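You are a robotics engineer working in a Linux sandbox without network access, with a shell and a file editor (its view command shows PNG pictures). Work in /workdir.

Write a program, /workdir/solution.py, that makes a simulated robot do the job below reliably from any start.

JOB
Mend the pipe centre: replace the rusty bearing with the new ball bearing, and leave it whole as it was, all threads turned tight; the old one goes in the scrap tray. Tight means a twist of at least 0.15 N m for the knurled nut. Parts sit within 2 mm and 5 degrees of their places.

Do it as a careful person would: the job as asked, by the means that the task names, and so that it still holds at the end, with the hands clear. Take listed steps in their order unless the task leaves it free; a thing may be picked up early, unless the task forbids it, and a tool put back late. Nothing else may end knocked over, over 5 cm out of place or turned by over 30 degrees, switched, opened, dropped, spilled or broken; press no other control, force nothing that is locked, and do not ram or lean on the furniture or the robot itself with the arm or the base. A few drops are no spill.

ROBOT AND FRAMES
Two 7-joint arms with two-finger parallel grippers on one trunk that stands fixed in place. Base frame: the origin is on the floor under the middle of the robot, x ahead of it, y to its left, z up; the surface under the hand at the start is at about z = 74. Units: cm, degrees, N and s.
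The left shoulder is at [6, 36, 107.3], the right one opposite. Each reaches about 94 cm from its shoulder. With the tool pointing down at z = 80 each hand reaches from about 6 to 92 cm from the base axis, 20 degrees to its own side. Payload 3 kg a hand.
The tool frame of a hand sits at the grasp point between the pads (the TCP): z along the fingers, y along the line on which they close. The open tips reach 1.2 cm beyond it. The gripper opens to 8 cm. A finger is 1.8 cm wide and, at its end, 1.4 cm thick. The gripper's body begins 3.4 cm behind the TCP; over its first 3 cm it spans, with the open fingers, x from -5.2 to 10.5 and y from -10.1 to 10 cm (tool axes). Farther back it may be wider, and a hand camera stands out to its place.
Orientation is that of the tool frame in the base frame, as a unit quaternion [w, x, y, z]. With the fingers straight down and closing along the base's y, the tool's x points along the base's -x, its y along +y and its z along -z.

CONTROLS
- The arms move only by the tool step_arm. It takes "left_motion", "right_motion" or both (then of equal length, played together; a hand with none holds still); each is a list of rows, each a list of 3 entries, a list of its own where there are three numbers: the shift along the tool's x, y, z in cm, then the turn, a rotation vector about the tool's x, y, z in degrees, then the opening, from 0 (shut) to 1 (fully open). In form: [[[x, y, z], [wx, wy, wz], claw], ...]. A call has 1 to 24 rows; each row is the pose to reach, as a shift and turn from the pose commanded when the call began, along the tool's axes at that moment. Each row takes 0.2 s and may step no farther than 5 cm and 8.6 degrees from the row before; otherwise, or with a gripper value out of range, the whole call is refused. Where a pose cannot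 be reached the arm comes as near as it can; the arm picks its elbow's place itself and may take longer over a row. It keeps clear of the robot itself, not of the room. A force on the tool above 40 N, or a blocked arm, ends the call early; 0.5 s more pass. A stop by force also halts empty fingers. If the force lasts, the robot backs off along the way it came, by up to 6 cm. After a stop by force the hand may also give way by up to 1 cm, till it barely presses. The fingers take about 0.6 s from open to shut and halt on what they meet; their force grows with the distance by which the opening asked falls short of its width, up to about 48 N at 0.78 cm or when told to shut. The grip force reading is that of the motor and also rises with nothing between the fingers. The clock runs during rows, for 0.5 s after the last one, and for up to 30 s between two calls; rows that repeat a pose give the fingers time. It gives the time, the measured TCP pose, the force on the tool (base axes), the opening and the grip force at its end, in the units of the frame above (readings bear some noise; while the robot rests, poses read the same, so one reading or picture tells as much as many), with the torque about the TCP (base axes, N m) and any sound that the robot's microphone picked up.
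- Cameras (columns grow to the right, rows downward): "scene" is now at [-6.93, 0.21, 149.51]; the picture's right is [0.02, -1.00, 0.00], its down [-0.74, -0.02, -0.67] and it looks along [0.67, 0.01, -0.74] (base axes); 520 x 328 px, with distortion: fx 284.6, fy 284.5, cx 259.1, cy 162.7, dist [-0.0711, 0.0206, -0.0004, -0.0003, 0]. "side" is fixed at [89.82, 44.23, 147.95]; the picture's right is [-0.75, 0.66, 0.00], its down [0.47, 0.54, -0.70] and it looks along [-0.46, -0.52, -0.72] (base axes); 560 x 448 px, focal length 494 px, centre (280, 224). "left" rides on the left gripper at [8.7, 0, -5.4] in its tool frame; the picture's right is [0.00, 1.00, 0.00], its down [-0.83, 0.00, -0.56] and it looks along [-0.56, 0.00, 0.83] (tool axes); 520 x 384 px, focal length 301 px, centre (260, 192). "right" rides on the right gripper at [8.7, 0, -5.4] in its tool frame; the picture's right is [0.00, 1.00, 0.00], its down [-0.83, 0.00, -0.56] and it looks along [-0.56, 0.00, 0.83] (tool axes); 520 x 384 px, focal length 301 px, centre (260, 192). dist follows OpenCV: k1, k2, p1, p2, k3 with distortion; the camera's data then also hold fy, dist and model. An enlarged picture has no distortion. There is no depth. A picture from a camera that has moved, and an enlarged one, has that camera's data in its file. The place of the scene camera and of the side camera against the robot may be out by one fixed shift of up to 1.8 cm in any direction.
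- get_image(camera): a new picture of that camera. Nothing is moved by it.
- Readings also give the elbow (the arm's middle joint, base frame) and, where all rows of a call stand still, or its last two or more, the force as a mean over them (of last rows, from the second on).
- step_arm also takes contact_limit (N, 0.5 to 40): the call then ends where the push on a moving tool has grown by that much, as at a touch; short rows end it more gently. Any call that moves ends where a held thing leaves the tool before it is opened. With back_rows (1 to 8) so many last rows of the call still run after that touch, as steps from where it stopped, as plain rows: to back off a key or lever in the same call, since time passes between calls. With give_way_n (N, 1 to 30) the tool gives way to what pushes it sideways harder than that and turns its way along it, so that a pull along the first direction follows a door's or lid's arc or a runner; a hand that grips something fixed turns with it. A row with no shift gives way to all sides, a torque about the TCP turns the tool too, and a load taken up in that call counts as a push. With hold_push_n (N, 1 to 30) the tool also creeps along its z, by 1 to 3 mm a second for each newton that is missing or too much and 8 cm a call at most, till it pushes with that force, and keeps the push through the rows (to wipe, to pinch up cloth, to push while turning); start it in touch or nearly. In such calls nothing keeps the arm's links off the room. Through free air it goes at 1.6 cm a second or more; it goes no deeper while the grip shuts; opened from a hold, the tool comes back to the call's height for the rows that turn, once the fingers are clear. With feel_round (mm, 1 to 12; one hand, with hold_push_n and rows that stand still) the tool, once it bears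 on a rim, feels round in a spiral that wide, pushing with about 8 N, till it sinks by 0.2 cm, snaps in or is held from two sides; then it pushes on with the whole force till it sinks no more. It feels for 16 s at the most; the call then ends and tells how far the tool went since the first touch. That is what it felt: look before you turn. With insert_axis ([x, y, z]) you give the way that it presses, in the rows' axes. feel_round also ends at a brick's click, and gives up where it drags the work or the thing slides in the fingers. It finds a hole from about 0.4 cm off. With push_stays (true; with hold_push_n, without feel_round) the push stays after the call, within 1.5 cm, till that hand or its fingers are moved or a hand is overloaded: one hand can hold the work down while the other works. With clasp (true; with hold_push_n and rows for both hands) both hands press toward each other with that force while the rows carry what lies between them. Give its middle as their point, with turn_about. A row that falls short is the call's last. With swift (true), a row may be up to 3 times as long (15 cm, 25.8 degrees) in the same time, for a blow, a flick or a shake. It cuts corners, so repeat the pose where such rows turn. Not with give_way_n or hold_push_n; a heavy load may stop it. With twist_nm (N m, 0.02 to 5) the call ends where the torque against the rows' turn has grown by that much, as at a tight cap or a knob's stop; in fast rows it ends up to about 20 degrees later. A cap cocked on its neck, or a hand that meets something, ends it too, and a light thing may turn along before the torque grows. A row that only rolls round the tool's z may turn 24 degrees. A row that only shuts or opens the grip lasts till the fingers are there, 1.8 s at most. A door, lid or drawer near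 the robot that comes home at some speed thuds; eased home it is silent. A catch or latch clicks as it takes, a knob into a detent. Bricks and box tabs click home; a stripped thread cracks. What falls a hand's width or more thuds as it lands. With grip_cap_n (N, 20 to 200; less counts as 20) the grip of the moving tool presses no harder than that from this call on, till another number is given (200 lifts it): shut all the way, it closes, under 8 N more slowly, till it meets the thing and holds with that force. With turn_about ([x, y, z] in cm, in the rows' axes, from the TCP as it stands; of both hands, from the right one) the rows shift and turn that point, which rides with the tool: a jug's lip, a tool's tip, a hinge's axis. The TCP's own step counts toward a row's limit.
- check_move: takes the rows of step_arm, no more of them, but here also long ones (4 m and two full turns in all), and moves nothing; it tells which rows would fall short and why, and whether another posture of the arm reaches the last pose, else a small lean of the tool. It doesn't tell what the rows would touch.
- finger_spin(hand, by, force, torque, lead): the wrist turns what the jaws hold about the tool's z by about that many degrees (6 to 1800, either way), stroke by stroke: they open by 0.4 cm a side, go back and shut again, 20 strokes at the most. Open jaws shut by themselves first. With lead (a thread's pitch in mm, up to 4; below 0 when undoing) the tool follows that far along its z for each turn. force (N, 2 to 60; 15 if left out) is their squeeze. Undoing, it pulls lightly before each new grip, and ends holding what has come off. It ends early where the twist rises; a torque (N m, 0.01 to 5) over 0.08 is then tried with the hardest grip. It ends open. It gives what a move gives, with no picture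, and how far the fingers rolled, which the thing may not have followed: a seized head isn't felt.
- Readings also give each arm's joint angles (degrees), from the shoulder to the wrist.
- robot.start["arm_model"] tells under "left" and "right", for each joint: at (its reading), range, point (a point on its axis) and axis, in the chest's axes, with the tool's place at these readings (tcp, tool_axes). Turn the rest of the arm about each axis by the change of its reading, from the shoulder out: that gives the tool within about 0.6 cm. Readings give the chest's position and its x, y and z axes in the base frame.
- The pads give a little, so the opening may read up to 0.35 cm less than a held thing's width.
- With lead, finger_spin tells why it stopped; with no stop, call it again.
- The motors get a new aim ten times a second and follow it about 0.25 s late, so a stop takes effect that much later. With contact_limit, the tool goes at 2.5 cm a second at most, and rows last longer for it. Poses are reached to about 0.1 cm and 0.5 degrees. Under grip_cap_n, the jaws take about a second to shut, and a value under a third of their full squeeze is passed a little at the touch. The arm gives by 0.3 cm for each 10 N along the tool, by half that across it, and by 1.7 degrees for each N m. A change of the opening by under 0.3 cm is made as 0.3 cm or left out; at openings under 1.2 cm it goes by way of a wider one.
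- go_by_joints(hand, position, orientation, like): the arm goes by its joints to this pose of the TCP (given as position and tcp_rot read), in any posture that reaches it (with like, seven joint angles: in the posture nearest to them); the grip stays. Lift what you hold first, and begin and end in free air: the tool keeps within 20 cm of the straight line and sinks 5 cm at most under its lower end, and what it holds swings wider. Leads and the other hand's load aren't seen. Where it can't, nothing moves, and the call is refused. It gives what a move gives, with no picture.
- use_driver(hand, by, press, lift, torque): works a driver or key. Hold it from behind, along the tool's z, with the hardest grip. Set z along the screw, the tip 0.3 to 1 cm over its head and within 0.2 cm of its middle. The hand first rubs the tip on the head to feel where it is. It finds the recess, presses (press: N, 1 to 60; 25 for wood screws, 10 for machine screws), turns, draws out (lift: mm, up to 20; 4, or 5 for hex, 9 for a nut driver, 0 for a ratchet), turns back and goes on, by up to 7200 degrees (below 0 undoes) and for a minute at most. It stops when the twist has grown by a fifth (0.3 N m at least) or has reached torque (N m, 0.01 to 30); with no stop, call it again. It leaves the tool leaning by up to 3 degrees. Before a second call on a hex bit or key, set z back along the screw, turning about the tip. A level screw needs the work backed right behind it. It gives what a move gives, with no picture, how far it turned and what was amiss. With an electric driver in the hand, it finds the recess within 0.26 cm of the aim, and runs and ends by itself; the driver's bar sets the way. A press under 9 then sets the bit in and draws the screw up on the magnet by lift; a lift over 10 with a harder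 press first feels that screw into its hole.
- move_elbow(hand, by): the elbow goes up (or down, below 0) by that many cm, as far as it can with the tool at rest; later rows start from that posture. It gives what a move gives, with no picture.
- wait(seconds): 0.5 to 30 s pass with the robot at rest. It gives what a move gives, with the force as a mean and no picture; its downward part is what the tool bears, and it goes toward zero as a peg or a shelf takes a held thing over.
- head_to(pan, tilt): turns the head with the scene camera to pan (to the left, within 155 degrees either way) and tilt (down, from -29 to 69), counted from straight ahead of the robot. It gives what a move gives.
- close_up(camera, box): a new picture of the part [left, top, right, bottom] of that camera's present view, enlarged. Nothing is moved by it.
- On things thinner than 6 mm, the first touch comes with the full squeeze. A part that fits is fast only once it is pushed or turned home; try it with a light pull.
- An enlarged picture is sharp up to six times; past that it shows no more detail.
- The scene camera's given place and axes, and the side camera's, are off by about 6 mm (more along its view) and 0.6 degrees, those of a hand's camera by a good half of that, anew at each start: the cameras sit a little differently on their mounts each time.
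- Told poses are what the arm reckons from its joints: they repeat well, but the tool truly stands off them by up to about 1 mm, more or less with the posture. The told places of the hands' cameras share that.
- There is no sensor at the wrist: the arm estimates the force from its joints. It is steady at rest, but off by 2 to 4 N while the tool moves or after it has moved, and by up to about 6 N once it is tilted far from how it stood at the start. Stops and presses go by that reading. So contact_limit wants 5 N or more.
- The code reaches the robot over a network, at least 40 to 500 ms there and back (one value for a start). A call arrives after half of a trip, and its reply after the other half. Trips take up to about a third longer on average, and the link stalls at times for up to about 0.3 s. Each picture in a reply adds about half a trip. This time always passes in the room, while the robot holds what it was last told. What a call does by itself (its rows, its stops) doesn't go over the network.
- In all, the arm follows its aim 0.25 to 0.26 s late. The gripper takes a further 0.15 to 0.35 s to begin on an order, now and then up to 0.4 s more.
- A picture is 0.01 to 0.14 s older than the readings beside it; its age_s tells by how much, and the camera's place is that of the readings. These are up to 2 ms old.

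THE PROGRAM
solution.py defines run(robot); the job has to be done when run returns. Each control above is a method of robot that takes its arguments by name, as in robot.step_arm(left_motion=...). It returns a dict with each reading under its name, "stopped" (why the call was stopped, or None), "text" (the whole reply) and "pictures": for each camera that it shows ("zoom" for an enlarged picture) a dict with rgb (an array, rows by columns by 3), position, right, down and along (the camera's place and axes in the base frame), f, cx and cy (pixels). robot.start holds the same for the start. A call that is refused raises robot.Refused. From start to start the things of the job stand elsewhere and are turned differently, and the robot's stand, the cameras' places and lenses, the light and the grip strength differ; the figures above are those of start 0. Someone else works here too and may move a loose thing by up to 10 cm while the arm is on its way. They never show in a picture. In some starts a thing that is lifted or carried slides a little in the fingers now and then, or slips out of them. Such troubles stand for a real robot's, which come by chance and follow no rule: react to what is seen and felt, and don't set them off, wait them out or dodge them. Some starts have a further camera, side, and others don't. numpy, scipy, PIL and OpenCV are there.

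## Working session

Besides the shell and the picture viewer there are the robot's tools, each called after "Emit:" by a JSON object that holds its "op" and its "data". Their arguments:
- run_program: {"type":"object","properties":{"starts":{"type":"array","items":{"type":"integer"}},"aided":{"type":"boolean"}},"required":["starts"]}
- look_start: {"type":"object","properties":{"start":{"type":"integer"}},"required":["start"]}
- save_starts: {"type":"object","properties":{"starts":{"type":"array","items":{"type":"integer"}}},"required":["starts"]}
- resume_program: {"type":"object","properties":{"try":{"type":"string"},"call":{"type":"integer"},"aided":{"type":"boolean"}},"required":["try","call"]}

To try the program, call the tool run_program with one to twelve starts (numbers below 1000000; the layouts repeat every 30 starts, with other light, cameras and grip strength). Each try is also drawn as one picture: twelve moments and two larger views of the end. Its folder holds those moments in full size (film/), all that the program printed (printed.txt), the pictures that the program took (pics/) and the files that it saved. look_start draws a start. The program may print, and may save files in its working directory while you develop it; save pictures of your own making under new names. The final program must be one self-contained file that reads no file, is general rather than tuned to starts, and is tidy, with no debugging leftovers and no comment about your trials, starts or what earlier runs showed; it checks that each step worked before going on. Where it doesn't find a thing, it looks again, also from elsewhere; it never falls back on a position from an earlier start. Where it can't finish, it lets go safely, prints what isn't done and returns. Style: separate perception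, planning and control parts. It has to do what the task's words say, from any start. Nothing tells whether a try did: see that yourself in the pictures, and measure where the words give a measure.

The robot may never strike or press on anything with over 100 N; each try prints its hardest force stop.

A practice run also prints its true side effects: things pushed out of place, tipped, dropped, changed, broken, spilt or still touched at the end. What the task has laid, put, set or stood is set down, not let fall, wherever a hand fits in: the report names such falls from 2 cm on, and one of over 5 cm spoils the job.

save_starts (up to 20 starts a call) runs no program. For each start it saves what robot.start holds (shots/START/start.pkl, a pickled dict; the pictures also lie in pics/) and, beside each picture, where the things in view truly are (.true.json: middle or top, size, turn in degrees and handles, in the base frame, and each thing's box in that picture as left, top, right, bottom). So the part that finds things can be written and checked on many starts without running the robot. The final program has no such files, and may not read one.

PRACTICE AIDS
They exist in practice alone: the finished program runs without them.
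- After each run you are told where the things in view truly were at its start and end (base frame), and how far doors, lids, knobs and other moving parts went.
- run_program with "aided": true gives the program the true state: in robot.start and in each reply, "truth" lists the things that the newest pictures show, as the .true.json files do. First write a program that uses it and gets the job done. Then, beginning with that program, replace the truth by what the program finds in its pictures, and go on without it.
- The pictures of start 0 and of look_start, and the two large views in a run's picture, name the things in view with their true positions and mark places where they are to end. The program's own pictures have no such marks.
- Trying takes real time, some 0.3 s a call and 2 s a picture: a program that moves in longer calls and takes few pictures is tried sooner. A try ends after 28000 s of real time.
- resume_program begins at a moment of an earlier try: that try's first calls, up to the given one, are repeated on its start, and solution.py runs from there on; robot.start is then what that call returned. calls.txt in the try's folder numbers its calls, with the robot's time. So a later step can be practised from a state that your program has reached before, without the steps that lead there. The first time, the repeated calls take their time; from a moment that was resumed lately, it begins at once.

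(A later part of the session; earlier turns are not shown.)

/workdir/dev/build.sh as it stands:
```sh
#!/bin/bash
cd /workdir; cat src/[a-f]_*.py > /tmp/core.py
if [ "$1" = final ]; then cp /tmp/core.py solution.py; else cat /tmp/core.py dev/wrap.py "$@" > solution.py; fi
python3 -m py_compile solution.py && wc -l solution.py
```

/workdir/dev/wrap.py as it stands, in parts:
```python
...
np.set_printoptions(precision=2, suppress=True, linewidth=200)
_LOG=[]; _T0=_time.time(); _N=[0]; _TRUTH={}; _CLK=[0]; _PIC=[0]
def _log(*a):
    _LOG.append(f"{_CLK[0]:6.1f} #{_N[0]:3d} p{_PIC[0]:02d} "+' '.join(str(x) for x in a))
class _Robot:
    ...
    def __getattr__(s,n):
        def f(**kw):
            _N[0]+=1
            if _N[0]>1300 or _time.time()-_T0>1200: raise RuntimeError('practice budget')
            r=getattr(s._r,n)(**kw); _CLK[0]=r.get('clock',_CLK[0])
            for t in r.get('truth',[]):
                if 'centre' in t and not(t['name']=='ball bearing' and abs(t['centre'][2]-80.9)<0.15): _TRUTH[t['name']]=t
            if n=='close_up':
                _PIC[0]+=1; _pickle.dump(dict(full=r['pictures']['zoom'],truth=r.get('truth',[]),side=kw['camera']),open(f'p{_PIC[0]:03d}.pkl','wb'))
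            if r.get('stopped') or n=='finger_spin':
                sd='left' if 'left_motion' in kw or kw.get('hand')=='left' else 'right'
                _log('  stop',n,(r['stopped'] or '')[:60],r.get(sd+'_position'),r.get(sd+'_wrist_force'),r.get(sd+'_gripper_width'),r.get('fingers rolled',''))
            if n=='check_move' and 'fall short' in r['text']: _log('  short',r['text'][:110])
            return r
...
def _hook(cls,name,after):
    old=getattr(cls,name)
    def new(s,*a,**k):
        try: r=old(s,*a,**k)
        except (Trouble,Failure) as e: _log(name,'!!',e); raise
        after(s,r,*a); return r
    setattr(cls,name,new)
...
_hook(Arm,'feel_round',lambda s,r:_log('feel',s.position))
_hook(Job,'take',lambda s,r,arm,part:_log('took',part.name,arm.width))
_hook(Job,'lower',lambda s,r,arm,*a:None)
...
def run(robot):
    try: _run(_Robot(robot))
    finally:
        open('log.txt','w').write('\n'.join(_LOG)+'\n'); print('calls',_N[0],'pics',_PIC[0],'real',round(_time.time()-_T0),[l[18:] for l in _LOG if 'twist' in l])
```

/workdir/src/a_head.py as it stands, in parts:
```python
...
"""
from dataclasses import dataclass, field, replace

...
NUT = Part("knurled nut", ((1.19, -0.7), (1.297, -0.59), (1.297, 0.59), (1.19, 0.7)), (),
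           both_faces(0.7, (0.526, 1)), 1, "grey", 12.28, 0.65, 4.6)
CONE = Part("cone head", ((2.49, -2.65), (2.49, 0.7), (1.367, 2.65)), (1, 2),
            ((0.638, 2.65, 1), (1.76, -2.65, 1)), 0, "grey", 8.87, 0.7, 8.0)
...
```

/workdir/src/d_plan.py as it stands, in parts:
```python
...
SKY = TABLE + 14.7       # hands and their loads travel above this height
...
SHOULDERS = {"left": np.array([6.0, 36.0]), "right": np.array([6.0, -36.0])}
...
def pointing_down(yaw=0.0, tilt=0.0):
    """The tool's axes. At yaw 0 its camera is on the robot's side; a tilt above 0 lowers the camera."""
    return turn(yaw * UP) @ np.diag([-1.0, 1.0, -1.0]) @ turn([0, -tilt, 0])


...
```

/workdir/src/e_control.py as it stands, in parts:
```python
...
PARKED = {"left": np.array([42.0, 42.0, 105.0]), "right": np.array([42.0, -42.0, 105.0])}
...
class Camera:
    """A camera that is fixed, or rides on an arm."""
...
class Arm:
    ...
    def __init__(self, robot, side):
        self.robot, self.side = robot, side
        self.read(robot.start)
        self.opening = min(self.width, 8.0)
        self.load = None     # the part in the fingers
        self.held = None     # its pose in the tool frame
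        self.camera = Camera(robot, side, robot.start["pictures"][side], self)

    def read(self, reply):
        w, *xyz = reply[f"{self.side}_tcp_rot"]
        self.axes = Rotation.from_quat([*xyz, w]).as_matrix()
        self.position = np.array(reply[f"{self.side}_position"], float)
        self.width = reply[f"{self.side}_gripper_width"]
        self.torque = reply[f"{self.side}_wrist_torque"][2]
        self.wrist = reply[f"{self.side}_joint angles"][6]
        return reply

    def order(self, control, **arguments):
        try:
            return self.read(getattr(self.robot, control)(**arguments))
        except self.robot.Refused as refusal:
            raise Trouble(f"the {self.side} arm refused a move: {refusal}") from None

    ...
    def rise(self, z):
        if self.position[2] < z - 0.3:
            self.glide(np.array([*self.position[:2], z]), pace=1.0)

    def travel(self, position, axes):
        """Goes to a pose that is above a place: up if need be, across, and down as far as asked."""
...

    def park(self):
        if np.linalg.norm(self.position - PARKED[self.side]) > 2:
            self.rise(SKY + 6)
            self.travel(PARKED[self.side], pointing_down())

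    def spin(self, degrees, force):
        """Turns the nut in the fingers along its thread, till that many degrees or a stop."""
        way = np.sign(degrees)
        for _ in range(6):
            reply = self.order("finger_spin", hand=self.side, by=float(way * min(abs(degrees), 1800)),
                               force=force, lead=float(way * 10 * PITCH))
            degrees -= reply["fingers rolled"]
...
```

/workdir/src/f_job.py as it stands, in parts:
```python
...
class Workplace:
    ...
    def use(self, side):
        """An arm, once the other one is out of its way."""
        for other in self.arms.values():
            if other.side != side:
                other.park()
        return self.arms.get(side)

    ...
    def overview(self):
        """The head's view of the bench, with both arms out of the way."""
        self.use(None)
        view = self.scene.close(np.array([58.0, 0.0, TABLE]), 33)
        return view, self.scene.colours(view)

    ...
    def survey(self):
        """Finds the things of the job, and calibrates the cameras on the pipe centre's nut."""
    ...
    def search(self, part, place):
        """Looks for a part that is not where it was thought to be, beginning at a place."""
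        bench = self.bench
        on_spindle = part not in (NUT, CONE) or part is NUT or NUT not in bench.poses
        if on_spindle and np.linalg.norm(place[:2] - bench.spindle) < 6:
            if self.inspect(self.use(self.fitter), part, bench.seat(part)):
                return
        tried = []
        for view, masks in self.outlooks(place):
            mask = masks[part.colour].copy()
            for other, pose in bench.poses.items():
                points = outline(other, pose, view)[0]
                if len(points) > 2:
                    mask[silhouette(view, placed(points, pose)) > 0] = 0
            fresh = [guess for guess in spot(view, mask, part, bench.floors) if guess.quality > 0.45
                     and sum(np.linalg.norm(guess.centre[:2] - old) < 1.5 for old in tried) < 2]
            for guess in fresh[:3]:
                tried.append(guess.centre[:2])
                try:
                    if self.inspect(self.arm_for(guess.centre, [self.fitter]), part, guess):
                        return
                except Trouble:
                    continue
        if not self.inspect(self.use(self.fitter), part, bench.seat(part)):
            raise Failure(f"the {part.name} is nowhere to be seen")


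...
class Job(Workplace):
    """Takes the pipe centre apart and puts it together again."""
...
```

```bash
cd /workdir; sed -n 1,45p runs/015_start0/calls.txt | cut -c1-220
```

```text
1 1.3 s head_to
2 1.8 s get_image
3 5.1 s step_arm
4 7.3 s step_arm
5 7.8 s close_up
6 9.3 s step_arm
7 13.7 s step_arm
8 14.2 s close_up
9 15.0 s close_up
10 16.9 s step_arm
11 17.3 s close_up
12 19.1 s step_arm
13 19.6 s close_up
14 23.2 s step_arm
15 23.7 s close_up
16 27.2 s step_arm
17 27.7 s close_up
18 31.3 s step_arm
19 31.8 s close_up
20 34.5 s step_arm
21 39.9 s step_arm
22 43.3 s step_arm
23 44.5 s step_arm
24 48.3 s step_arm
25 48.8 s close_up
26 49.6 s close_up
27 51.4 s step_arm
28 51.9 s close_up
29 53.5 s step_arm
30 54.0 s close_up
31 57.6 s step_arm
32 58.1 s close_up
33 61.7 s step_arm
34 62.2 s close_up
35 66.1 s step_arm
36 66.6 s close_up
37 68.0 s check_move
38 68.5 s check_move
39 69.0 s check_move
40 74.5 s step_arm
41 76.0 s step_arm
42 76.4 s close_up
43 77.7 s check_move
44 79.5 s step_arm
45 82.9 s step_arm
```

```bash
cd /workdir; cat > dev/probe.py <<'EOF'

def _run(robot):
    job=Job(robot)
    print('start',robot.start['left_joint angles'],robot.start['left_elbow'])
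    job.survey()
    job.use(None)
    r=robot.wait(seconds=0.5)
    for s in ('left','right'): print(s,r[s+'_joint angles'],r[s+'_elbow'])
    job.overview()
    for s in ('left','right'):
        try:
            r=robot.move_elbow(hand=s,by=20)
            print('up',s,r[s+'_joint angles'],r[s+'_elbow'],r['text'][:200])
        except robot.Refused as e: print(e)
    job.overview()
    for s in ('left','right'):
        try:
            r=robot.go_by_joints(hand=s,position=r[s+'_position'],orientation=r[s+'_tcp_rot'],like=robot.start[s+'_joint angles'])
            print('joints',s,r[s+'_joint angles'],r[s+'_elbow'],r['text'][:200])
        except robot.Refused as e: print(e)
    job.overview()
EOF
dev/build.sh dev/probe.py
```

```text
1442 solution.py
```

Emit:
{"op": "run_program", "data": {"starts": [0], "aided": true}}

```text
start 0: the program ran to its end; ended at 95 s after 47 calls; force stops 0; side effects: none; picture: runs/016_start0/film.png
truly, at the start (base frame, cm): ball bearing middle [63.5, -29.0, 76.5], turned -91.0 degrees; cone head middle [57.0, -5.0, 82.8], turned -90.0 degrees; knurled nut middle [57.0, -5.0, 86.3], turned -90.0 degrees; scrap top [55.0, 20.0, 74.4], turned -87.0 degrees; scrap tray middle [55.0, 20.0, 75.4], turned -87.0 degrees; bearing carton middle [63.5, -29.0, 75.0], turned -97.0 degrees
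truly, at the end (base frame, cm): ball bearing middle [63.5, -29.0, 76.5], turned -91.0 degrees; cone head middle [57.0, -5.0, 82.8], turned -90.0 degrees; knurled nut middle [57.0, -5.0, 86.3], turned -90.0 degrees; scrap top [55.0, 20.0, 74.4], turned -87.0 degrees; bearing carton middle [63.5, -29.0, 75.0], turned -97.0 degrees; scrap tray middle [55.0, 20.0, 75.4], turned -87.0 degrees
start [18.3, -12.7, 6.6, 128.6, 1.6, 64.0, 23.9] [6.7, 34.8, 139.91]
left [-63.3, -47.9, 48.9, 150.1, 36.3, 70.2, -40.0] [2.72, 15.51, 132.5]
right [-139.9, 45.0, 134.3, 150.9, -33.2, 67.6, 17.6] [-4.2, -52.3, 133.69]
up left [-31.7, -33.6, 21.3, 152.1, 13.2, 60.3, -20.5] [-1.8, 27.6, 137.9] clock: 82.6
left_position: [42.02, 42.01, 105.09]
left_tcp_rot: [-0.001, 0.002, 1.0, 0.002]
left_wrist_force: [1.3, 0.7, 0.8]
left_wrist_torque: [-0.05, 0.13, 0.06]
left_gripper_width: 7.99
left_grasp
up right [-160.2, 35.5, 152.0, 152.3, -18.1, 61.0, 5.3] [-4.4, -43.9, 137.3] clock: 84.3
left_position: [42.02, 42.02, 105.11]
left_tcp_rot: [0.0, 0.002, 1.0, 0.001]
left_wrist_force: [1.4, 0.6, -0.2]
left_wrist_torque: [-0.12, 0.15, 0.08]
left_gripper_width: 7.99
left_grasp_f
joints left [9.5, -33.2, -18.1, 152.4, -11.7, 59.6, 0.1] [-4.08, 40.3, 138.01] clock: 87.4
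left_position: [42.01, 42.04, 105.11]
left_tcp_rot: [0.003, 0.0, 1.0, 0.003]
left_wrist_force: [0.4, 0.4, 0.1]
left_wrist_torque: [-0.02, -0.05, 0.23]
left_gripper_width: 7.99
left_grasp_f
joints right [-5.8, -31.7, -3.5, 152.9, -2.3, 58.5, -7.8] [-3.6, -35.49, 138.5] clock: 93.8
left_position: [41.98, 42.04, 105.1]
left_tcp_rot: [0.003, 0.0, 1.0, 0.003]
left_wrist_force: [0.2, 0.4, -0.6]
left_wrist_torque: [0.01, -0.08, 0.08]
left_gripper_width: 7.99
left_grasp_fo
calls 47 pics 18 real 37 []
```

```bash
cd /workdir; python3 - <<'EOF'
import re
p='src/e_control.py'; s=open(p).read()
s=s.replace('''        self.camera = Camera(robot, side, robot.start["pictures"][side], self)
''','''        self.posture = list(robot.start[f"{side}_joint angles"])
        self.camera = Camera(robot, side, robot.start["pictures"][side], self)
''')
s=s.replace('''        self.wrist = reply[f"{self.side}_joint angles"][6]
''','''        self.wrist = reply[f"{self.side}_joint angles"][6]
        self.elbow = np.array(reply[f"{self.side}_elbow"], float)
''')
s=s.replace('''    def park(self):
        if np.linalg.norm(self.position - PARKED[self.side]) > 2:
            self.rise(SKY + 6)
            self.travel(PARKED[self.side], pointing_down())
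''','''    def park(self):
        """Takes the hand to its own side, and the elbow out of the head's sight."""
        if np.linalg.norm(self.position - PARKED[self.side]) < 2:
            return
        self.rise(SKY + 6)
        self.travel(PARKED[self.side], pointing_down())
        if abs(self.elbow[1] - SHOULDERS[self.side][1]) > 10 and not self.load:
            with suppress(Trouble):
                self.order("go_by_joints", hand=self.side, position=self.position.tolist(),
                           orientation=[0.0, 0.0, 1.0, 0.0], like=self.posture)
''')
open(p,'w').write(s)
p='src/a_head.py'; s=open(p).read()
s=s.replace('from dataclasses import','from contextlib import suppress\nfrom dataclasses import')
open(p,'w').write(s)
p='src/f_job.py'; s=open(p).read()
s=s.replace('''        on_spindle = part not in (NUT, CONE) or part is NUT or NUT not in bench.poses
        if on_spindle and np.linalg.norm(place[:2] - bench.spindle) < 6:
''','''        if np.linalg.norm(place[:2] - bench.spindle) < 6:
''')
open(p,'w').write(s)
p='dev/wrap.py'; s=open(p).read()
s=s.replace("_hook(Job,'take',lambda s,r,arm,part:_log('took',part.name,arm.width))","_hook(Job,'take',lambda s,r,arm,part:_log('took',part.name,arm.width,_J.get(arm.side)))")
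s=s.replace("_LOG=[];","_J={}; _LOG=[];")
s=s.replace("            for t in r.get('truth',[]):\n","            for sd in ('left','right'):\n                if sd+'_joint angles' in r: _J[sd]=[round(v) for v in r[sd+'_joint angles']]\n            for t in r.get('truth',[]):\n",1)
s=s.replace("[l[18:] for l in _LOG if 'twist' in l]","[l[17:] for l in _LOG if 'twist' in l]")
open(p,'w').write(s)
EOF
dev/build.sh
```

```text
1431 solution.py
```

Emit:
{"op": "run_program", "data": {"starts": [1,4,6,9,13,2], "aided": true}}

```text
start 1: the program ran to its end; ended at 766 s after 227 calls; force stops 0; side effects: none; picture: runs/017_start1/film.png
truly, at the start (base frame, cm): ball bearing middle [55.2, -10.2, 76.5], turned -79.0 degrees; cone head middle [62.0, 0.0, 82.8], turned -90.0 degrees; knurled nut middle [62.0, 0.0, 86.3], turned -90.0 degrees; scrap top [60.0, 25.0, 74.4], turned -87.0 degrees; scrap tray middle [60.0, 25.0, 75.4], turned -87.0 degrees; bearing carton middle [55.2, -10.2, 75.0], turned -85.0 degrees
truly, at the end (base frame, cm): ball bearing middle [62.0, 0.0, 83.1], turned -93.0 degrees; cone head middle [61.9, 0.0, 82.8], turned -89.0 degrees; knurled nut middle [62.0, 0.0, 86.3], turned 45.0 degrees; rusty bearing middle [60.0, 24.9, 74.9], turned -101.0 degrees; scrap top [60.0, 25.0, 74.4], turned -87.0 degrees; scrap tray middle [60.0, 25.0, 75.4], turned -87.0 degrees
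Trying again: the cone head slipped out of the fingers.
The pipe centre is mended and its nut is tight; the rusty bearing lies in the scrap tray.
calls 227 pics 52 real 345 ['wist 0.56']

start 4: the program ran to its end; ended at 682 s after 205 calls; force stops 0; side effects: none; picture: runs/017_start4/film.png
truly, at the start (base frame, cm): ball bearing middle [57.8, -17.8, 76.5], turned -73.0 degrees; cone head middle [57.0, -5.0, 82.8], turned -90.0 degrees; knurled nut middle [57.0, -5.0, 86.3], turned -90.0 degrees; scrap top [55.0, 20.0, 74.4], turned -87.0 degrees; leaflet middle [78.4, -15.6, 87.3], turned -78.0 degrees; bearing carton middle [57.8, -17.8, 75.0], turned -79.0 degrees; scrap tray middle [55.0, 20.0, 75.4], turned -87.0 degrees
truly, at the end (base frame, cm): ball bearing middle [57.0, -5.0, 83.1], turned -43.0 degrees; cone head middle [57.0, -5.0, 82.8], turned -90.0 degrees; knurled nut middle [57.0, -5.0, 86.3], turned 74.0 degrees; rusty bearing middle [55.0, 20.0, 74.9], turned -90.0 degrees; scrap top [55.0, 20.0, 74.4], turned -87.0 degrees; scrap tray middle [55.0, 20.0, 75.4], turned -87.0 degrees; bearing carton middle [57.8, -17.8, 75.0], turned -79.0 degrees
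Trying again: the right hand finds no free way there.
The pipe centre is mended and its nut is tight; the rusty bearing lies in the scrap tray.
calls 205 pics 49 real 321 ['wist 0.47']

start 6: the program ran to its end; ended at 518 s after 219 calls; force stops 0; side effects: none; picture: runs/017_start6/film.png
truly, at the start (base frame, cm): ball bearing middle [58.6, -14.1, 76.5], turned -102.0 degrees; cone head middle [62.0, 5.0, 82.8], turned -90.0 degrees; knurled nut middle [62.0, 5.0, 86.3], turned -90.0 degrees; scrap top [60.0, 30.0, 74.4], turned -87.0 degrees; scrap tray middle [60.0, 30.0, 75.4], turned -87.0 degrees; bearing carton middle [58.6, -14.1, 75.0], turned -108.0 degrees
truly, at the end (base frame, cm): ball bearing middle [62.0, 5.0, 80.9], turned -90.0 degrees; ball bearing middle [62.0, 5.0, 83.1], turned -104.0 degrees; cone head middle [42.7, -4.1, 76.7], turned -85.0 degrees; knurled nut middle [45.7, 4.9, 74.7], turned -105.0 degrees; rusty bearing middle [60.1, 30.0, 74.9], turned -90.0 degrees; scrap top [60.0, 30.0, 74.4], turned -87.0 degrees; leaflet middle [88.6, 6.0, 87.3], turned -70.0 degrees; bearing carton middle [58.6, -14.1, 75.0], turned -108.0 degrees; scrap tray middle [60.0, 30.0, 75.4], turned -87.0 degrees
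Trying again: the right hand finds no free way there.
Trying again: the cone head slipped out of the fingers.
Trying again: the cone head is not where it was.
Trying again: the right hand finds no free way there.
Trying again: the right hand finds no free way there.
Trying again: the right hand finds no free way there.
Trying again: the right hand finds no free way there.
Trying again: the right hand finds no free way there.
Trying again: the right hand finds no free way there.
Trying again: the right hand finds no free way there.
Trying again: the right hand finds no free way there.
Trying again: the right hand finds no free way there.
Stopped: the right hand finds no free way there. Not done: put the cone head back; screw the nut on tight; check the scrap tray; take the hands clear.
calls 219 pics 55 real 277 []

start 9: the program ran to its end; ended at 655 s after 199 calls; force stops 0; side effects: none; picture: runs/017_start9/film.png
truly, at the start (base frame, cm): ball bearing middle [41.5, -21.1, 76.5], turned -69.0 degrees; cone head middle [57.0, -5.0, 82.8], turned -90.0 degrees; knurled nut middle [57.0, -5.0, 86.3], turned -90.0 degrees; scrap top [55.0, 20.0, 74.4], turned -87.0 degrees; scrap tray middle [55.0, 20.0, 75.4], turned -87.0 degrees; bearing carton middle [41.5, -21.1, 75.0], turned -75.0 degrees; leaflet middle [81.9, 7.1, 87.3], turned -102.0 degrees
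truly, at the end (base frame, cm): ball bearing middle [57.0, -5.0, 83.1], turned -67.0 degrees; cone head middle [57.0, -5.0, 82.8], turned -90.0 degrees; knurled nut middle [57.0, -5.0, 86.3], turned 73.0 degrees; rusty bearing middle [54.9, 20.0, 74.9], turned -90.0 degrees; scrap top [55.0, 20.0, 74.4], turned -87.0 degrees; bearing carton middle [41.5, -21.2, 75.0], turned -75.0 degrees; scrap tray middle [55.0, 20.0, 75.4], turned -87.0 degrees
The pipe centre is mended and its nut is tight; the rusty bearing lies in the scrap tray.
calls 199 pics 48 real 310 ['wist 0.44']

start 13: the program ran to its end; ended at 1145 s after 469 calls; force stops 0; side effects: none; picture: runs/017_start13/film.png
truly, at the start (base frame, cm): ball bearing middle [74.4, -29.0, 76.5], turned -98.0 degrees; cone head middle [72.0, -5.0, 82.8], turned -90.0 degrees; knurled nut middle [72.0, -5.0, 86.3], turned -90.0 degrees; scrap top [70.0, 20.0, 74.4], turned -87.0 degrees; bearing carton middle [74.4, -29.0, 75.0], turned -104.0 degrees; scrap tray middle [70.0, 20.0, 75.4], turned -87.0 degrees
truly, at the end (base frame, cm): ball bearing middle [72.0, -5.0, 83.1], turned -98.0 degrees; cone head middle [72.0, -5.0, 82.8], turned -90.0 degrees; knurled nut middle [72.0, -5.0, 86.3], turned 83.0 degrees; rusty bearing middle [71.5, 19.6, 74.9], turned -88.0 degrees; scrap top [71.2, 19.7, 74.4], turned -87.0 degrees
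Trying again: the rusty bearing does not go down to its place.
Trying again: the rusty bearing does not go down to its place.
Trying again: the rusty bearing does not go down to its place.
Trying again: the rusty bearing does not go down to its place.
Trying again: the rusty bearing is not where it was.
Trying again: the rusty bearing does not go down to its place.
The pipe centre is mended and its nut is tight; the rusty bearing lies in the scrap tray.
calls 469 pics 100 real 499 ['wist 0.44']

start 2: the program ran to its end; ended at 733 s after 236 calls; force stops 0; side effects: none; picture: runs/017_start2/film.png
truly, at the start (base frame, cm): ball bearing middle [43.5, -4.4, 76.5], turned -90.0 degrees; cone head middle [57.0, 5.0, 82.8], turned -90.0 degrees; knurled nut middle [57.0, 5.0, 86.3], turned -90.0 degrees; scrap top [55.0, 30.0, 74.4], turned -87.0 degrees; scrap tray middle [55.0, 30.0, 75.4], turned -87.0 degrees; bearing carton middle [43.5, -4.4, 75.0], turned -96.0 degrees; leaflet middle [78.8, 12.8, 87.3], turned -92.0 degrees
truly, at the end (base frame, cm): ball bearing middle [57.0, 5.0, 83.1], turned -90.0 degrees; cone head middle [57.1, 5.0, 82.8], turned -91.0 degrees; knurled nut middle [57.0, 5.0, 86.3], turned 73.0 degrees; rusty bearing middle [55.1, 30.0, 74.9], turned -90.0 degrees; scrap top [55.0, 30.0, 74.4], turned -87.0 degrees; scrap tray middle [55.0, 30.0, 75.4], turned -87.0 degrees
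Trying again: the right hand finds no free way there.
Trying again: the cone head is not where it was.
The pipe centre is mended and its nut is tight; the rusty bearing lies in the scrap tray.
calls 236 pics 57 real 366 ['wist 0.52']
```

```bash
cd /workdir; for s in 6 13; do echo == $s; cut -c1-190 runs/017_start$s/log.txt | awk 'NR>2' | uniq -f3 | head -90; done
```

```text
== 6
  52.5 # 35 p15 survey {'navy': (array([61.89,  5.12]), 0), 'red': (array([59.69, 30.05]), 4), 'azure': (array([ 58.4 , -14.01]), -17)} leaflet 15.9
  52.5 # 36 p15   short right hand would fall short: row 4, 5, 6 (row 4: joint 7 at its end (1 is at the shoulder); short by 0.0 cm an
  52.5 # 37 p15   short right hand would fall short: row 4, 5 (row 4: joint 7 at its end (1 is at the shoulder); short by 0.0 cm and 1
  52.5 # 39 p15   target [61.89  5.12 89.9 ] -135 0 4.6
  55.4 # 41 p16 look r knurled nut [61.84  5.07 86.23] lean 0.3 q 0.75 true [62.0, 5.0, 86.3] 0 
  55.4 # 42 p16   short right hand would fall short: row 4, 5 (row 4: joint 7 at its end (1 is at the shoulder); short by 0.0 cm and 8
  55.4 # 42 p16 first_reachable !! the right hand finds no free way there
  55.4 # 42 p16 take !! the right hand finds no free way there
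  55.4 # 43 p16   short right hand would fall short: row 4, 5 (row 4: joint 7 at its end (1 is at the shoulder); short by 0.0 cm and 8
  55.4 # 44 p16   short right hand would fall short: row 4, 5, 6 (row 4: joint 7 at its end (1 is at the shoulder); short by 0.0 cm an
  55.4 # 45 p16   target [61.84  5.07 89.9 ] 45 0 4.6
  62.2 # 48 p17 look r knurled nut [61.94  5.19 86.18] lean 1.1 q 0.82 true [62.0, 5.0, 86.3] 0 
 130.5 # 53 p17   stop finger_spin  [61.9, 5.02, 87.36] [0.3, -0.9, -0.1] 3.96 -791.0
 207.9 # 54 p17   stop finger_spin  [61.92, 5.08, 87.83] [-0.1, 0.7, -0.4] 3.86 -900.0
 268.9 # 55 p17   stop finger_spin it has come off its thread and is still held [61.93, 5.06, 88.63] [-1.1, 0.3, -1.6] 2.46 -720.0
 272.0 # 57 p17 took knurled nut 2.46 [0, 47, 46, 90, -38, 60, -194]
 279.8 # 61 p19 load knurled nut [-0.01  0.07  1.58] [45.67  5.02 88.59] lean 0.3 q 0.00 true [45.8, 4.9, 88.6] 0
 289.7 # 67 p20 load knurled nut [-0.06  0.08  1.56] [45.65  4.96 74.67] lean 0.1 q 0.00 true [45.7, 4.9, 74.7] 0
 293.3 # 70 p21 look r knurled nut [45.64  4.96 74.7 ] lean 0.0 q 0.86 true [45.7, 4.9, 74.7] 0 
 298.1 # 74 p22 look r cone head [61.89  5.08 82.77] lean 0.5 q 0.80 true [62.0, 5.0, 82.8] 0 
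 310.0 # 81 p22 took cone head 4.99 [30, 35, 8, 92, -5, 54, 40]
 311.6 # 82 p22   stop step_arm stopped in row 5 (right hand): the held thing left the tool; [51.12, -2.79, 92.18] [0.9, 1.0, -1.1] 3.98 
 319.8 # 90 p24 look r cone head [52.83 -4.78 76.65] lean 0.0 q 0.75 true [53.0, -4.9, 76.7] 0 
 319.8 # 90 p24 search done cone head
 321.2 # 93 p25 look r cone head [52.85 -4.78 76.65] lean 0.0 q 0.78 true [53.0, -4.9, 76.7] 0 
 328.1 # 98 p26 look r cone head [52.83 -4.8  76.64] lean 0.0 q 0.78 true [53.0, -4.9, 76.7] 0 
 339.3 #103 p26 took cone head 4.97 [26, 14, 8, 124, -3, 42, 36]
 340.1 #106 p28 load cone head [-0.08  0.08  0.68] [51.14 -3.39 91.45] lean 0.3 q 0.00 true [51.2, -3.5, 91.5] 0
 350.1 #111 p28   stop step_arm stopped in row 9 (right hand): the force on the tool changed [51.01, -3.52, 77.37] [-1.1, 0.5, -2.1] 4.97 
 351.8 #113 p29 load cone head [-0.03  0.05  0.71] [51.03 -3.47 76.66] lean 0.3 q 0.00 true [51.1, -3.5, 76.7] 0
 355.0 #116 p30 look r cone head [50.99 -3.45 76.65] lean 0.0 q 0.73 true [51.1, -3.5, 76.7] 0 
 365.7 #121 p31 look l rusty bearing [61.84  5.02 83.1 ] lean 0.3 q 0.87 true [62.0, 5.0, 83.1] 0 
 377.0 #128 p31 took rusty bearing 3.4 [-3, 33, 36, 106, -24, 49, 44]
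 380.1 #131 p33 load rusty bearing [0.08 0.05 0.91] [59.71 30.01 89.32] lean 0.5 q 0.00 true [59.8, 30.0, 89.3] 1
 390.6 #136 p33   stop step_arm stopped in row 8 (left hand): the force on the tool changed  [59.97, 29.97, 75.8] [-1.1, 1.3, 1.9] 3.4 
 392.2 #138 p34 load rusty bearing [0.11 0.04 0.9 ] [59.85 30.01 74.9 ] lean 0.2 q 0.00 true [60.1, 30.0, 74.9] 0
 395.5 #141 p35 look l rusty bearing [59.88 30.01 74.9 ] lean 0.0 q 1.00 true [60.1, 30.0, 74.9] 0 
 405.6 #148 p37 look r new bearing [ 58.5  -13.97  76.5 ] lean 0.0 q 0.86 true [58.6, -14.1, 76.5] 0 
 412.2 #153 p38 look r new bearing [ 58.54 -14.01  76.49] lean 0.0 q 0.95 true [58.6, -14.1, 76.5] 0 
 422.7 #158 p38 took new bearing 3.31 [20, 17, 3, 123, -1, 40, 24]
 424.7 #160 p39 load new bearing [0.02 0.11 0.84] [61.85  5.24 89.21] lean 0.6 q 0.00 true [61.9, 5.1, 89.2] 1
 433.2 #165 p40 load new bearing [0.03 0.07 0.82] [61.92  5.13 83.07] lean 0.4 q 0.00 true [62.0, 5.0, 83.1] 0
 437.0 #168 p41 look r new bearing [61.87  5.13 83.08] lean 0.2 q 0.82 true [62.0, 5.0, 83.1] 0 
 439.8 #172 p42 look r cone head [50.99 -3.42 76.65] lean 0.0 q 0.82 true [51.1, -3.5, 76.7] 0 
 446.7 #177 p43 look r cone head None true [42.7, -4.1, 76.7] 0 guess [50.99 -3.42 76.65]
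 446.7 #177 p43 take !! the cone head is not where it was
 462.2 #185 p45 look l cone head None true [42.7, -4.1, 76.7] 0 guess [76.98  7.21 76.65]
 462.2 #185 p45 first_reachable !! the left hand finds no free way there
 478.8 #190 p46 look r cone head [64.47  4.34 77.74] lean 23.2 q 0.58 true [42.7, -4.1, 76.7] 0 
 478.8 #190 p46 search done cone head
 492.3 #194 p47 look r cone head [63.97  5.24 76.65] lean 0.0 q 0.45 true [42.7, -4.1, 76.7] 0 
 492.3 #194 p47 first_reachable !! the right hand finds no free way there
 492.3 #194 p47 take !! the right hand finds no free way there
 494.6 #197 p48 look r cone head [64.65  5.06 77.73] lean 20.4 q 0.67 true [42.7, -4.1, 76.7] 0 
 494.6 #197 p48 first_reachable !! the right hand finds no free way there
 494.6 #197 p48 take !! the right hand finds no free way there
 505.7 #200 p49 look r cone head [64.35  5.13 77.83] lean 18.8 q 0.60 true [42.7, -4.1, 76.7] 0 
 505.7 #200 p49 first_reachable !! the right hand finds no free way there
 505.7 #200 p49 take !! the right hand finds no free way there
 507.4 #203 p50 look r cone head [64.48  5.12 77.86] lean 19.2 q 0.61 true [42.7, -4.1, 76.7] 0 
 507.4 #203 p50 first_reachable !! the right hand finds no free way there
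 507.4 #203 p50 take !! the right hand finds no free way there
 509.1 #206 p51 look r cone head [64.4   5.1  77.87] lean 18.5 q 0.57 true [42.7, -4.1, 76.7] 0 
 509.1 #206 p51 first_reachable !! the right hand finds no free way there
 509.1 #206 p51 take !! the right hand finds no free way there
 510.8 #209 p52 look r cone head [64.42  5.11 77.87] lean 18.7 q 0.61 true [42.7, -4.1, 76.7] 0 
 510.8 #209 p52 first_reachable !! the right hand finds no free way there
 510.8 #209 p52 take !! the right hand finds no free way there
 512.5 #212 p53 look r cone head [64.46  5.17 77.91] lean 19.0 q 0.58 true [42.7, -4.1, 76.7] 0 
 512.5 #212 p53 first_reachable !! the right hand finds no free way there
 512.5 #212 p53 take !! the right hand finds no free way there
 514.2 #215 p54 look r cone head [64.41  5.12 77.88] lean 18.6 q 0.60 true [42.7, -4.1, 76.7] 0 
 514.2 #215 p54 first_reachable !! the right hand finds no free way there
 514.2 #215 p54 take !! the right hand finds no free way there
 515.9 #218 p55 look r cone head [64.43  5.09 77.91] lean 18.8 q 0.57 true [42.7, -4.1, 76.7] 0 
 515.9 #218 p55 first_reachable !! the right hand finds no free way there
 515.9 #218 p55 take !! the right hand finds no free way there
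== 13
  24.0 # 19 p08   short right hand would fall short: row 4, 5, 6 (row 4: joint 7 at its end (1 is at the shoulder); short by 0.0 cm an
  24.0 # 20 p08   short right hand would fall short: row 4, 5, 6, 7 (row 4: joint 7 at its end (1 is at the shoulder); short by 0.0 cm
  24.0 # 21 p08   short right hand would fall short: row 4, 5 (row 4: joint 7 at its end (1 is at the shoulder); short by 0.0 cm and 1
  24.0 # 22 p08   target [71.94 -4.97 89.9 ] 90 0 4.6
  30.7 # 24 p09 look r knurled nut [71.94 -4.92 86.24] lean 0.9 q 0.73 true [72.0, -5.0, 86.3] 0 
 114.3 # 29 p09   stop finger_spin  [72.01, -4.96, 87.22] [0.1, 0.1, 0.1] 3.93 -961.0
 189.7 # 30 p09   stop finger_spin  [71.98, -4.99, 87.7] [0.3, 0.1, 0.3] 4.02 -900.0
 221.4 # 31 p09   stop finger_spin it has come off its thread and is still held [71.96, -4.97, 88.38] [0.4, 0.4, -0.3] 2.51 -350.0
 224.5 # 33 p09 took knurled nut 2.5 [-4, 51, 40, 80, -34, 62, -189]
 231.9 # 37 p11 load knurled nut [0.04 0.05 0.7 ] [55.66 -4.83 89.4 ] lean 0.2 q 0.00 true [55.7, -4.9, 89.4] 0
 242.6 # 42 p11   stop step_arm stopped in row 9 (right hand): the force on the tool changed [55.67, -4.92, 75.37] [0.0, -0.6, 1.6] 2.5 
 244.3 # 44 p12 load knurled nut [0.05 0.03 0.65] [55.62 -4.89 74.72] lean 0.4 q 0.00 true [55.7, -4.9, 74.7] 0
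 247.8 # 47 p13 look r knurled nut [55.6  -4.92 74.7 ] lean 0.0 q 0.92 true [55.7, -4.9, 74.7] 0 
 253.2 # 51 p14 look r cone head [71.91 -5.01 82.87] lean 0.7 q 0.75 true [72.0, -5.0, 82.8] 0 
 266.0 # 58 p14 took cone head 4.99 [22, 41, 4, 80, -4, 58, 28]
 268.1 # 61 p16 load cone head [-0.    0.01  0.73] [ 61.26 -20.92  91.28] lean 0.2 q 0.00 true [61.3, -20.9, 91.2] 1
 279.0 # 66 p16   stop step_arm stopped in row 9 (right hand): the force on the tool changed [61.28, -20.94, 77.35] [0.3, 0.1, -1.8] 4.98 
 280.6 # 68 p17 load cone head [-0.06  0.06  0.87] [ 61.24 -20.9   76.48] lean 3.4 q 0.00 true [61.3, -21.0, 76.7] 0
 285.1 # 71 p18 look r cone head [ 61.23 -20.92  76.65] lean 0.0 q 0.69 true [61.3, -21.0, 76.7] 0 
 296.6 # 76 p19 look l rusty bearing [71.7  -5.04 83.74] lean 0.3 q 0.89 true [72.0, -5.0, 83.1] 0 
 307.4 # 83 p19 took rusty bearing 3.36 [27, 54, 8, 61, -7, 65, 35]
 309.9 # 86 p21 load rusty bearing [-0.15 -0.03  0.9 ] [70.39 20.04 89.1 ] lean 0.5 q 0.00 true [70.7, 20.1, 88.5] 1
 320.3 # 91 p21   stop step_arm stopped in row 8 (left hand): the force on the tool changed  [70.02, 19.91, 76.4] [1.0, 0.6, -0.6] 3.34 
 321.9 # 93 p22 load rusty bearing [-0.11 -0.05  0.85] [70.12 19.85 75.55] lean 0.3 q 0.00 true [70.4, 19.9, 74.9] 0
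 324.5 # 95 p22   stop step_arm stopped in row 3 (left hand): the force on the tool changed  [70.01, 19.95, 76.4] [1.2, 0.5, -1.4] 3.34 
 326.2 # 97 p23 load rusty bearing [-0.09 -0.04  0.85] [70.1  19.9  75.55] lean 0.3 q 0.00 true [70.4, 19.9, 74.9] 0
 328.7 # 99 p23   stop step_arm stopped in row 3 (left hand): the force on the tool changed  [70.06, 19.91, 76.39] [1.1, 0.6, -0.7] 3.34 
 330.4 #101 p24 load rusty bearing [-0.09 -0.05  0.85] [70.07 19.88 75.55] lean 0.3 q 0.00 true [70.4, 19.9, 74.9] 0
 332.9 #103 p24   stop step_arm stopped in row 3 (left hand): the force on the tool changed  [70.1, 19.89, 76.41] [0.7, 1.1, -0.4] 3.34 
 334.6 #105 p25 load rusty bearing [-0.11 -0.04  0.85] [70.12 19.86 75.55] lean 0.3 q 0.00 true [70.4, 19.9, 74.9] 0
 334.6 #105 p25 lower !! the rusty bearing does not go down to its place
 348.3 #110 p26   stop step_arm stopped in row 8 (left hand): the force on the tool changed  [61.28, 3.54, 75.99] [0.7, -0.7, -0.9] 3.34 
 373.1 #122 p28 look r rusty bearing [61.6   3.52 74.5 ] lean 0.0 q 1.00 true [61.7, 3.5, 74.5] 0 
 373.1 #122 p28 search done rusty bearing
 383.4 #127 p29 look l rusty bearing [61.45  3.42 75.22] lean 0.2 q 1.00 true [61.7, 3.5, 74.5] 0 
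 391.0 #132 p30 look l rusty bearing [61.4   3.45 75.16] lean 0.3 q 1.00 true [61.7, 3.5, 74.5] 0 
 402.4 #137 p30 took rusty bearing 3.34 [23, 28, 8, 106, -5, 46, 34]
 404.4 #140 p32 load rusty bearing [-0.04  0.02  0.74] [70.21 19.8  89.28] lean 0.4 q 0.00 true [70.5, 19.8, 88.7] 0
 414.6 #145 p32   stop step_arm stopped in row 8 (left hand): the force on the tool changed  [70.39, 19.78, 76.36] [0.1, -0.7, 0.1] 3.34 
 416.3 #147 p33 load rusty bearing [-0.03 -0.05  0.81] [70.42 19.73 75.55] lean 0.3 q 0.00 true [70.7, 19.8, 74.9] 0
 418.9 #149 p33   stop step_arm stopped in row 3 (left hand): the force on the tool changed  [70.41, 19.92, 76.38] [-0.1, -1.2, 0.5] 3.33 
 420.7 #151 p34 load rusty bearing [-0.02 -0.05  0.83] [70.37 19.88 75.54] lean 0.5 q 0.00 true [70.7, 19.9, 74.9] 0
 423.1 #153 p34   stop step_arm stopped in row 3 (left hand): the force on the tool changed  [70.41, 19.87, 76.37] [0.5, -0.7, -0.1] 3.33 
 424.8 #155 p35 load rusty bearing [-0.05 -0.05  0.79] [70.45 19.93 75.58] lean 0.2 q 0.00 true [70.7, 20.0, 74.9] 0
 427.4 #157 p35   stop step_arm stopped in row 3 (left hand): the force on the tool changed  [70.31, 19.83, 76.36] [0.5, -0.1, 0.7] 3.33 
 429.1 #159 p36 load rusty bearing [-0.02 -0.04  0.8 ] [70.34 19.79 75.56] lean 0.3 q 0.00 true [70.7, 19.8, 74.9] 0
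 429.1 #159 p36 lower !! the rusty bearing does not go down to its place
 443.2 #164 p37   stop step_arm stopped in row 8 (left hand): the force on the tool changed  [61.34, 3.24, 75.97] [0.0, 0.1, -0.6] 3.33 
 467.5 #176 p39 look r rusty bearing [61.47  3.35 74.5 ] lean 0.0 q 1.00 true [61.6, 3.3, 74.5] 0 
 467.5 #176 p39 search done rusty bearing
 477.9 #181 p40 look l rusty bearing [61.32  3.26 75.24] lean 0.2 q 1.00 true [61.6, 3.3, 74.5] 0 
 485.4 #186 p41 look l rusty bearing [61.27  3.26 75.16] lean 0.3 q 1.00 true [61.6, 3.3, 74.5] 0 
 496.5 #191 p41 took rusty bearing 3.33 [24, 28, 8, 106, -5, 46, 34]
 498.6 #194 p43 load rusty bearing [-0.01 -0.03  0.8 ] [70.52 19.72 89.25] lean 0.6 q 0.00 true [70.8, 19.8, 88.6] 0
 508.8 #199 p43   stop step_arm stopped in row 8 (left hand): the force on the tool changed  [70.68, 19.78, 76.35] [0.0, -0.5, -1.1] 3.33 
 510.5 #201 p44 load rusty bearing [-0.03 -0.01  0.83] [70.71 19.77 75.52] lean 0.3 q 0.00 true [71.0, 19.8, 74.9] 0
 513.0 #203 p44   stop step_arm stopped in row 2 (left hand): the force on the tool changed  [70.63, 19.79, 76.31] [-1.2, -1.0, -1.3] 3.33 
 514.6 #205 p45 load rusty bearing [-0.04 -0.05  0.77] [70.55 19.73 75.55] lean 0.3 q 0.00 true [70.9, 19.8, 74.9] 0
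 517.3 #207 p45   stop step_arm stopped in row 3 (left hand): the force on the tool changed  [70.64, 19.86, 76.32] [-1.3, -0.9, -1.0] 3.33 
 519.0 #209 p46 load rusty bearing [-0.01 -0.01  0.77] [70.65 19.85 75.55] lean 0.3 q 0.00 true [71.0, 19.9, 74.9] 0
 521.5 #211 p46   stop step_arm stopped in row 3 (left hand): the force on the tool changed  [70.61, 19.77, 76.33] [-0.7, -0.5, 0.4] 3.33 
 523.1 #213 p47 load rusty bearing [-0.02 -0.06  0.77] [70.53 19.82 75.55] lean 0.3 q 0.00 true [70.8, 19.9, 74.9] 0
 523.1 #213 p47 lower !! the rusty bearing does not go down to its place
 537.2 #218 p48   stop step_arm stopped in row 9 (left hand): the force on the tool changed  [61.25, 3.39, 75.94] [0.7, -0.3, -0.9] 3.33 
 562.0 #230 p50 look r rusty bearing [61.5   3.51 74.5 ] lean 0.0 q 1.00 true [61.6, 3.5, 74.5] 0 
 562.0 #230 p50 search done rusty bearing
 572.5 #235 p51 look l rusty bearing [61.33  3.42 75.23] lean 0.2 q 1.00 true [61.6, 3.5, 74.5] 0 
 579.8 #240 p52 look l rusty bearing [61.27  3.45 75.17] lean 0.2 q 1.00 true [61.6, 3.5, 74.5] 0 
 590.5 #245 p52 took rusty bearing 3.29 [23, 28, 8, 107, -5, 46, 33]
 592.6 #248 p54 load rusty bearing [ 0.   -0.02  0.84] [70.82 19.64 89.22] lean 0.4 q 0.00 true [71.1, 19.7, 88.6] 0
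 602.8 #253 p54   stop step_arm stopped in row 8 (left hand): the force on the tool changed  [70.89, 19.7, 76.34] [0.2, -0.7, -0.2] 3.29 
 604.4 #255 p55 load rusty bearing [ 0.03 -0.04  0.8 ] [70.87 19.66 75.54] lean 0.3 q 0.00 true [71.2, 19.7, 74.9] 0
 607.1 #257 p55   stop step_arm stopped in row 3 (left hand): the force on the tool changed  [71.0, 19.68, 76.34] [0.3, -0.5, -0.4] 3.29 
 608.7 #259 p56 load rusty bearing [ 0.02 -0.03  0.79] [70.96 19.75 75.57] lean 0.3 q 0.00 true [71.3, 19.8, 74.9] 0
 611.2 #261 p56   stop step_arm stopped in row 3 (left hand): the force on the tool changed  [70.94, 19.63, 76.35] [1.1, 0.2, -1.1] 3.29 
 612.9 #263 p57 load rusty bearing [ 0.02 -0.04  0.78] [70.84 19.66 75.56] lean 0.4 q 0.00 true [71.1, 19.7, 74.9] 0
 615.4 #265 p57   stop step_arm stopped in row 3 (left hand): the force on the tool changed  [70.93, 19.71, 76.36] [0.4, -0.1, -0.5] 3.29 
 617.1 #267 p58 load rusty bearing [ 0.03 -0.04  0.82] [70.89 19.65 75.55] lean 0.3 q 0.00 true [71.2, 19.7, 74.9] 0
 617.1 #267 p58 lower !! the rusty bearing does not go down to its place
 631.1 #272 p59   stop step_arm stopped in row 9 (left hand): the force on the tool changed  [61.34, 3.47, 75.92] [-0.2, -1.1, -0.1] 3.29 
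 655.6 #284 p61 look r rusty bearing [61.48  3.5  74.5 ] lean 0.0 q 1.00 true [61.6, 3.5, 74.5] 0 
 655.6 #284 p61 search done rusty bearing
 666.0 #289 p62 look l rusty bearing [61.29  3.39 75.25] lean 0.2 q 1.00 true [61.6, 3.5, 74.5] 0 
 673.8 #294 p63 look l rusty bearing None true [59.9, -5.3, 74.5] 0 guess [61.29  3.39 75.25]
 673.8 #294 p63 take !! the rusty bearing is not where it was
 690.9 #303 p65 look r rusty bearing [59.75 -6.18 74.5 ] lean 0.0 q 1.00 true [59.8, -6.2, 74.5] 0 
 690.9 #303 p65 search done rusty bearing
 701.0 #308 p66 look l rusty bearing [59.57 -6.29 75.23] lean 0.4 q 1.00 true [59.8, -6.2, 74.5] 0 
 708.5 #313 p67 look l rusty bearing [59.5  -6.25 75.17] lean 0.2 q 1.00 true [59.8, -6.2, 74.5] 0 
 719.3 #318 p67 took rusty bearing 3.36 [30, 34, 9, 96, -7, 50, 42]
```

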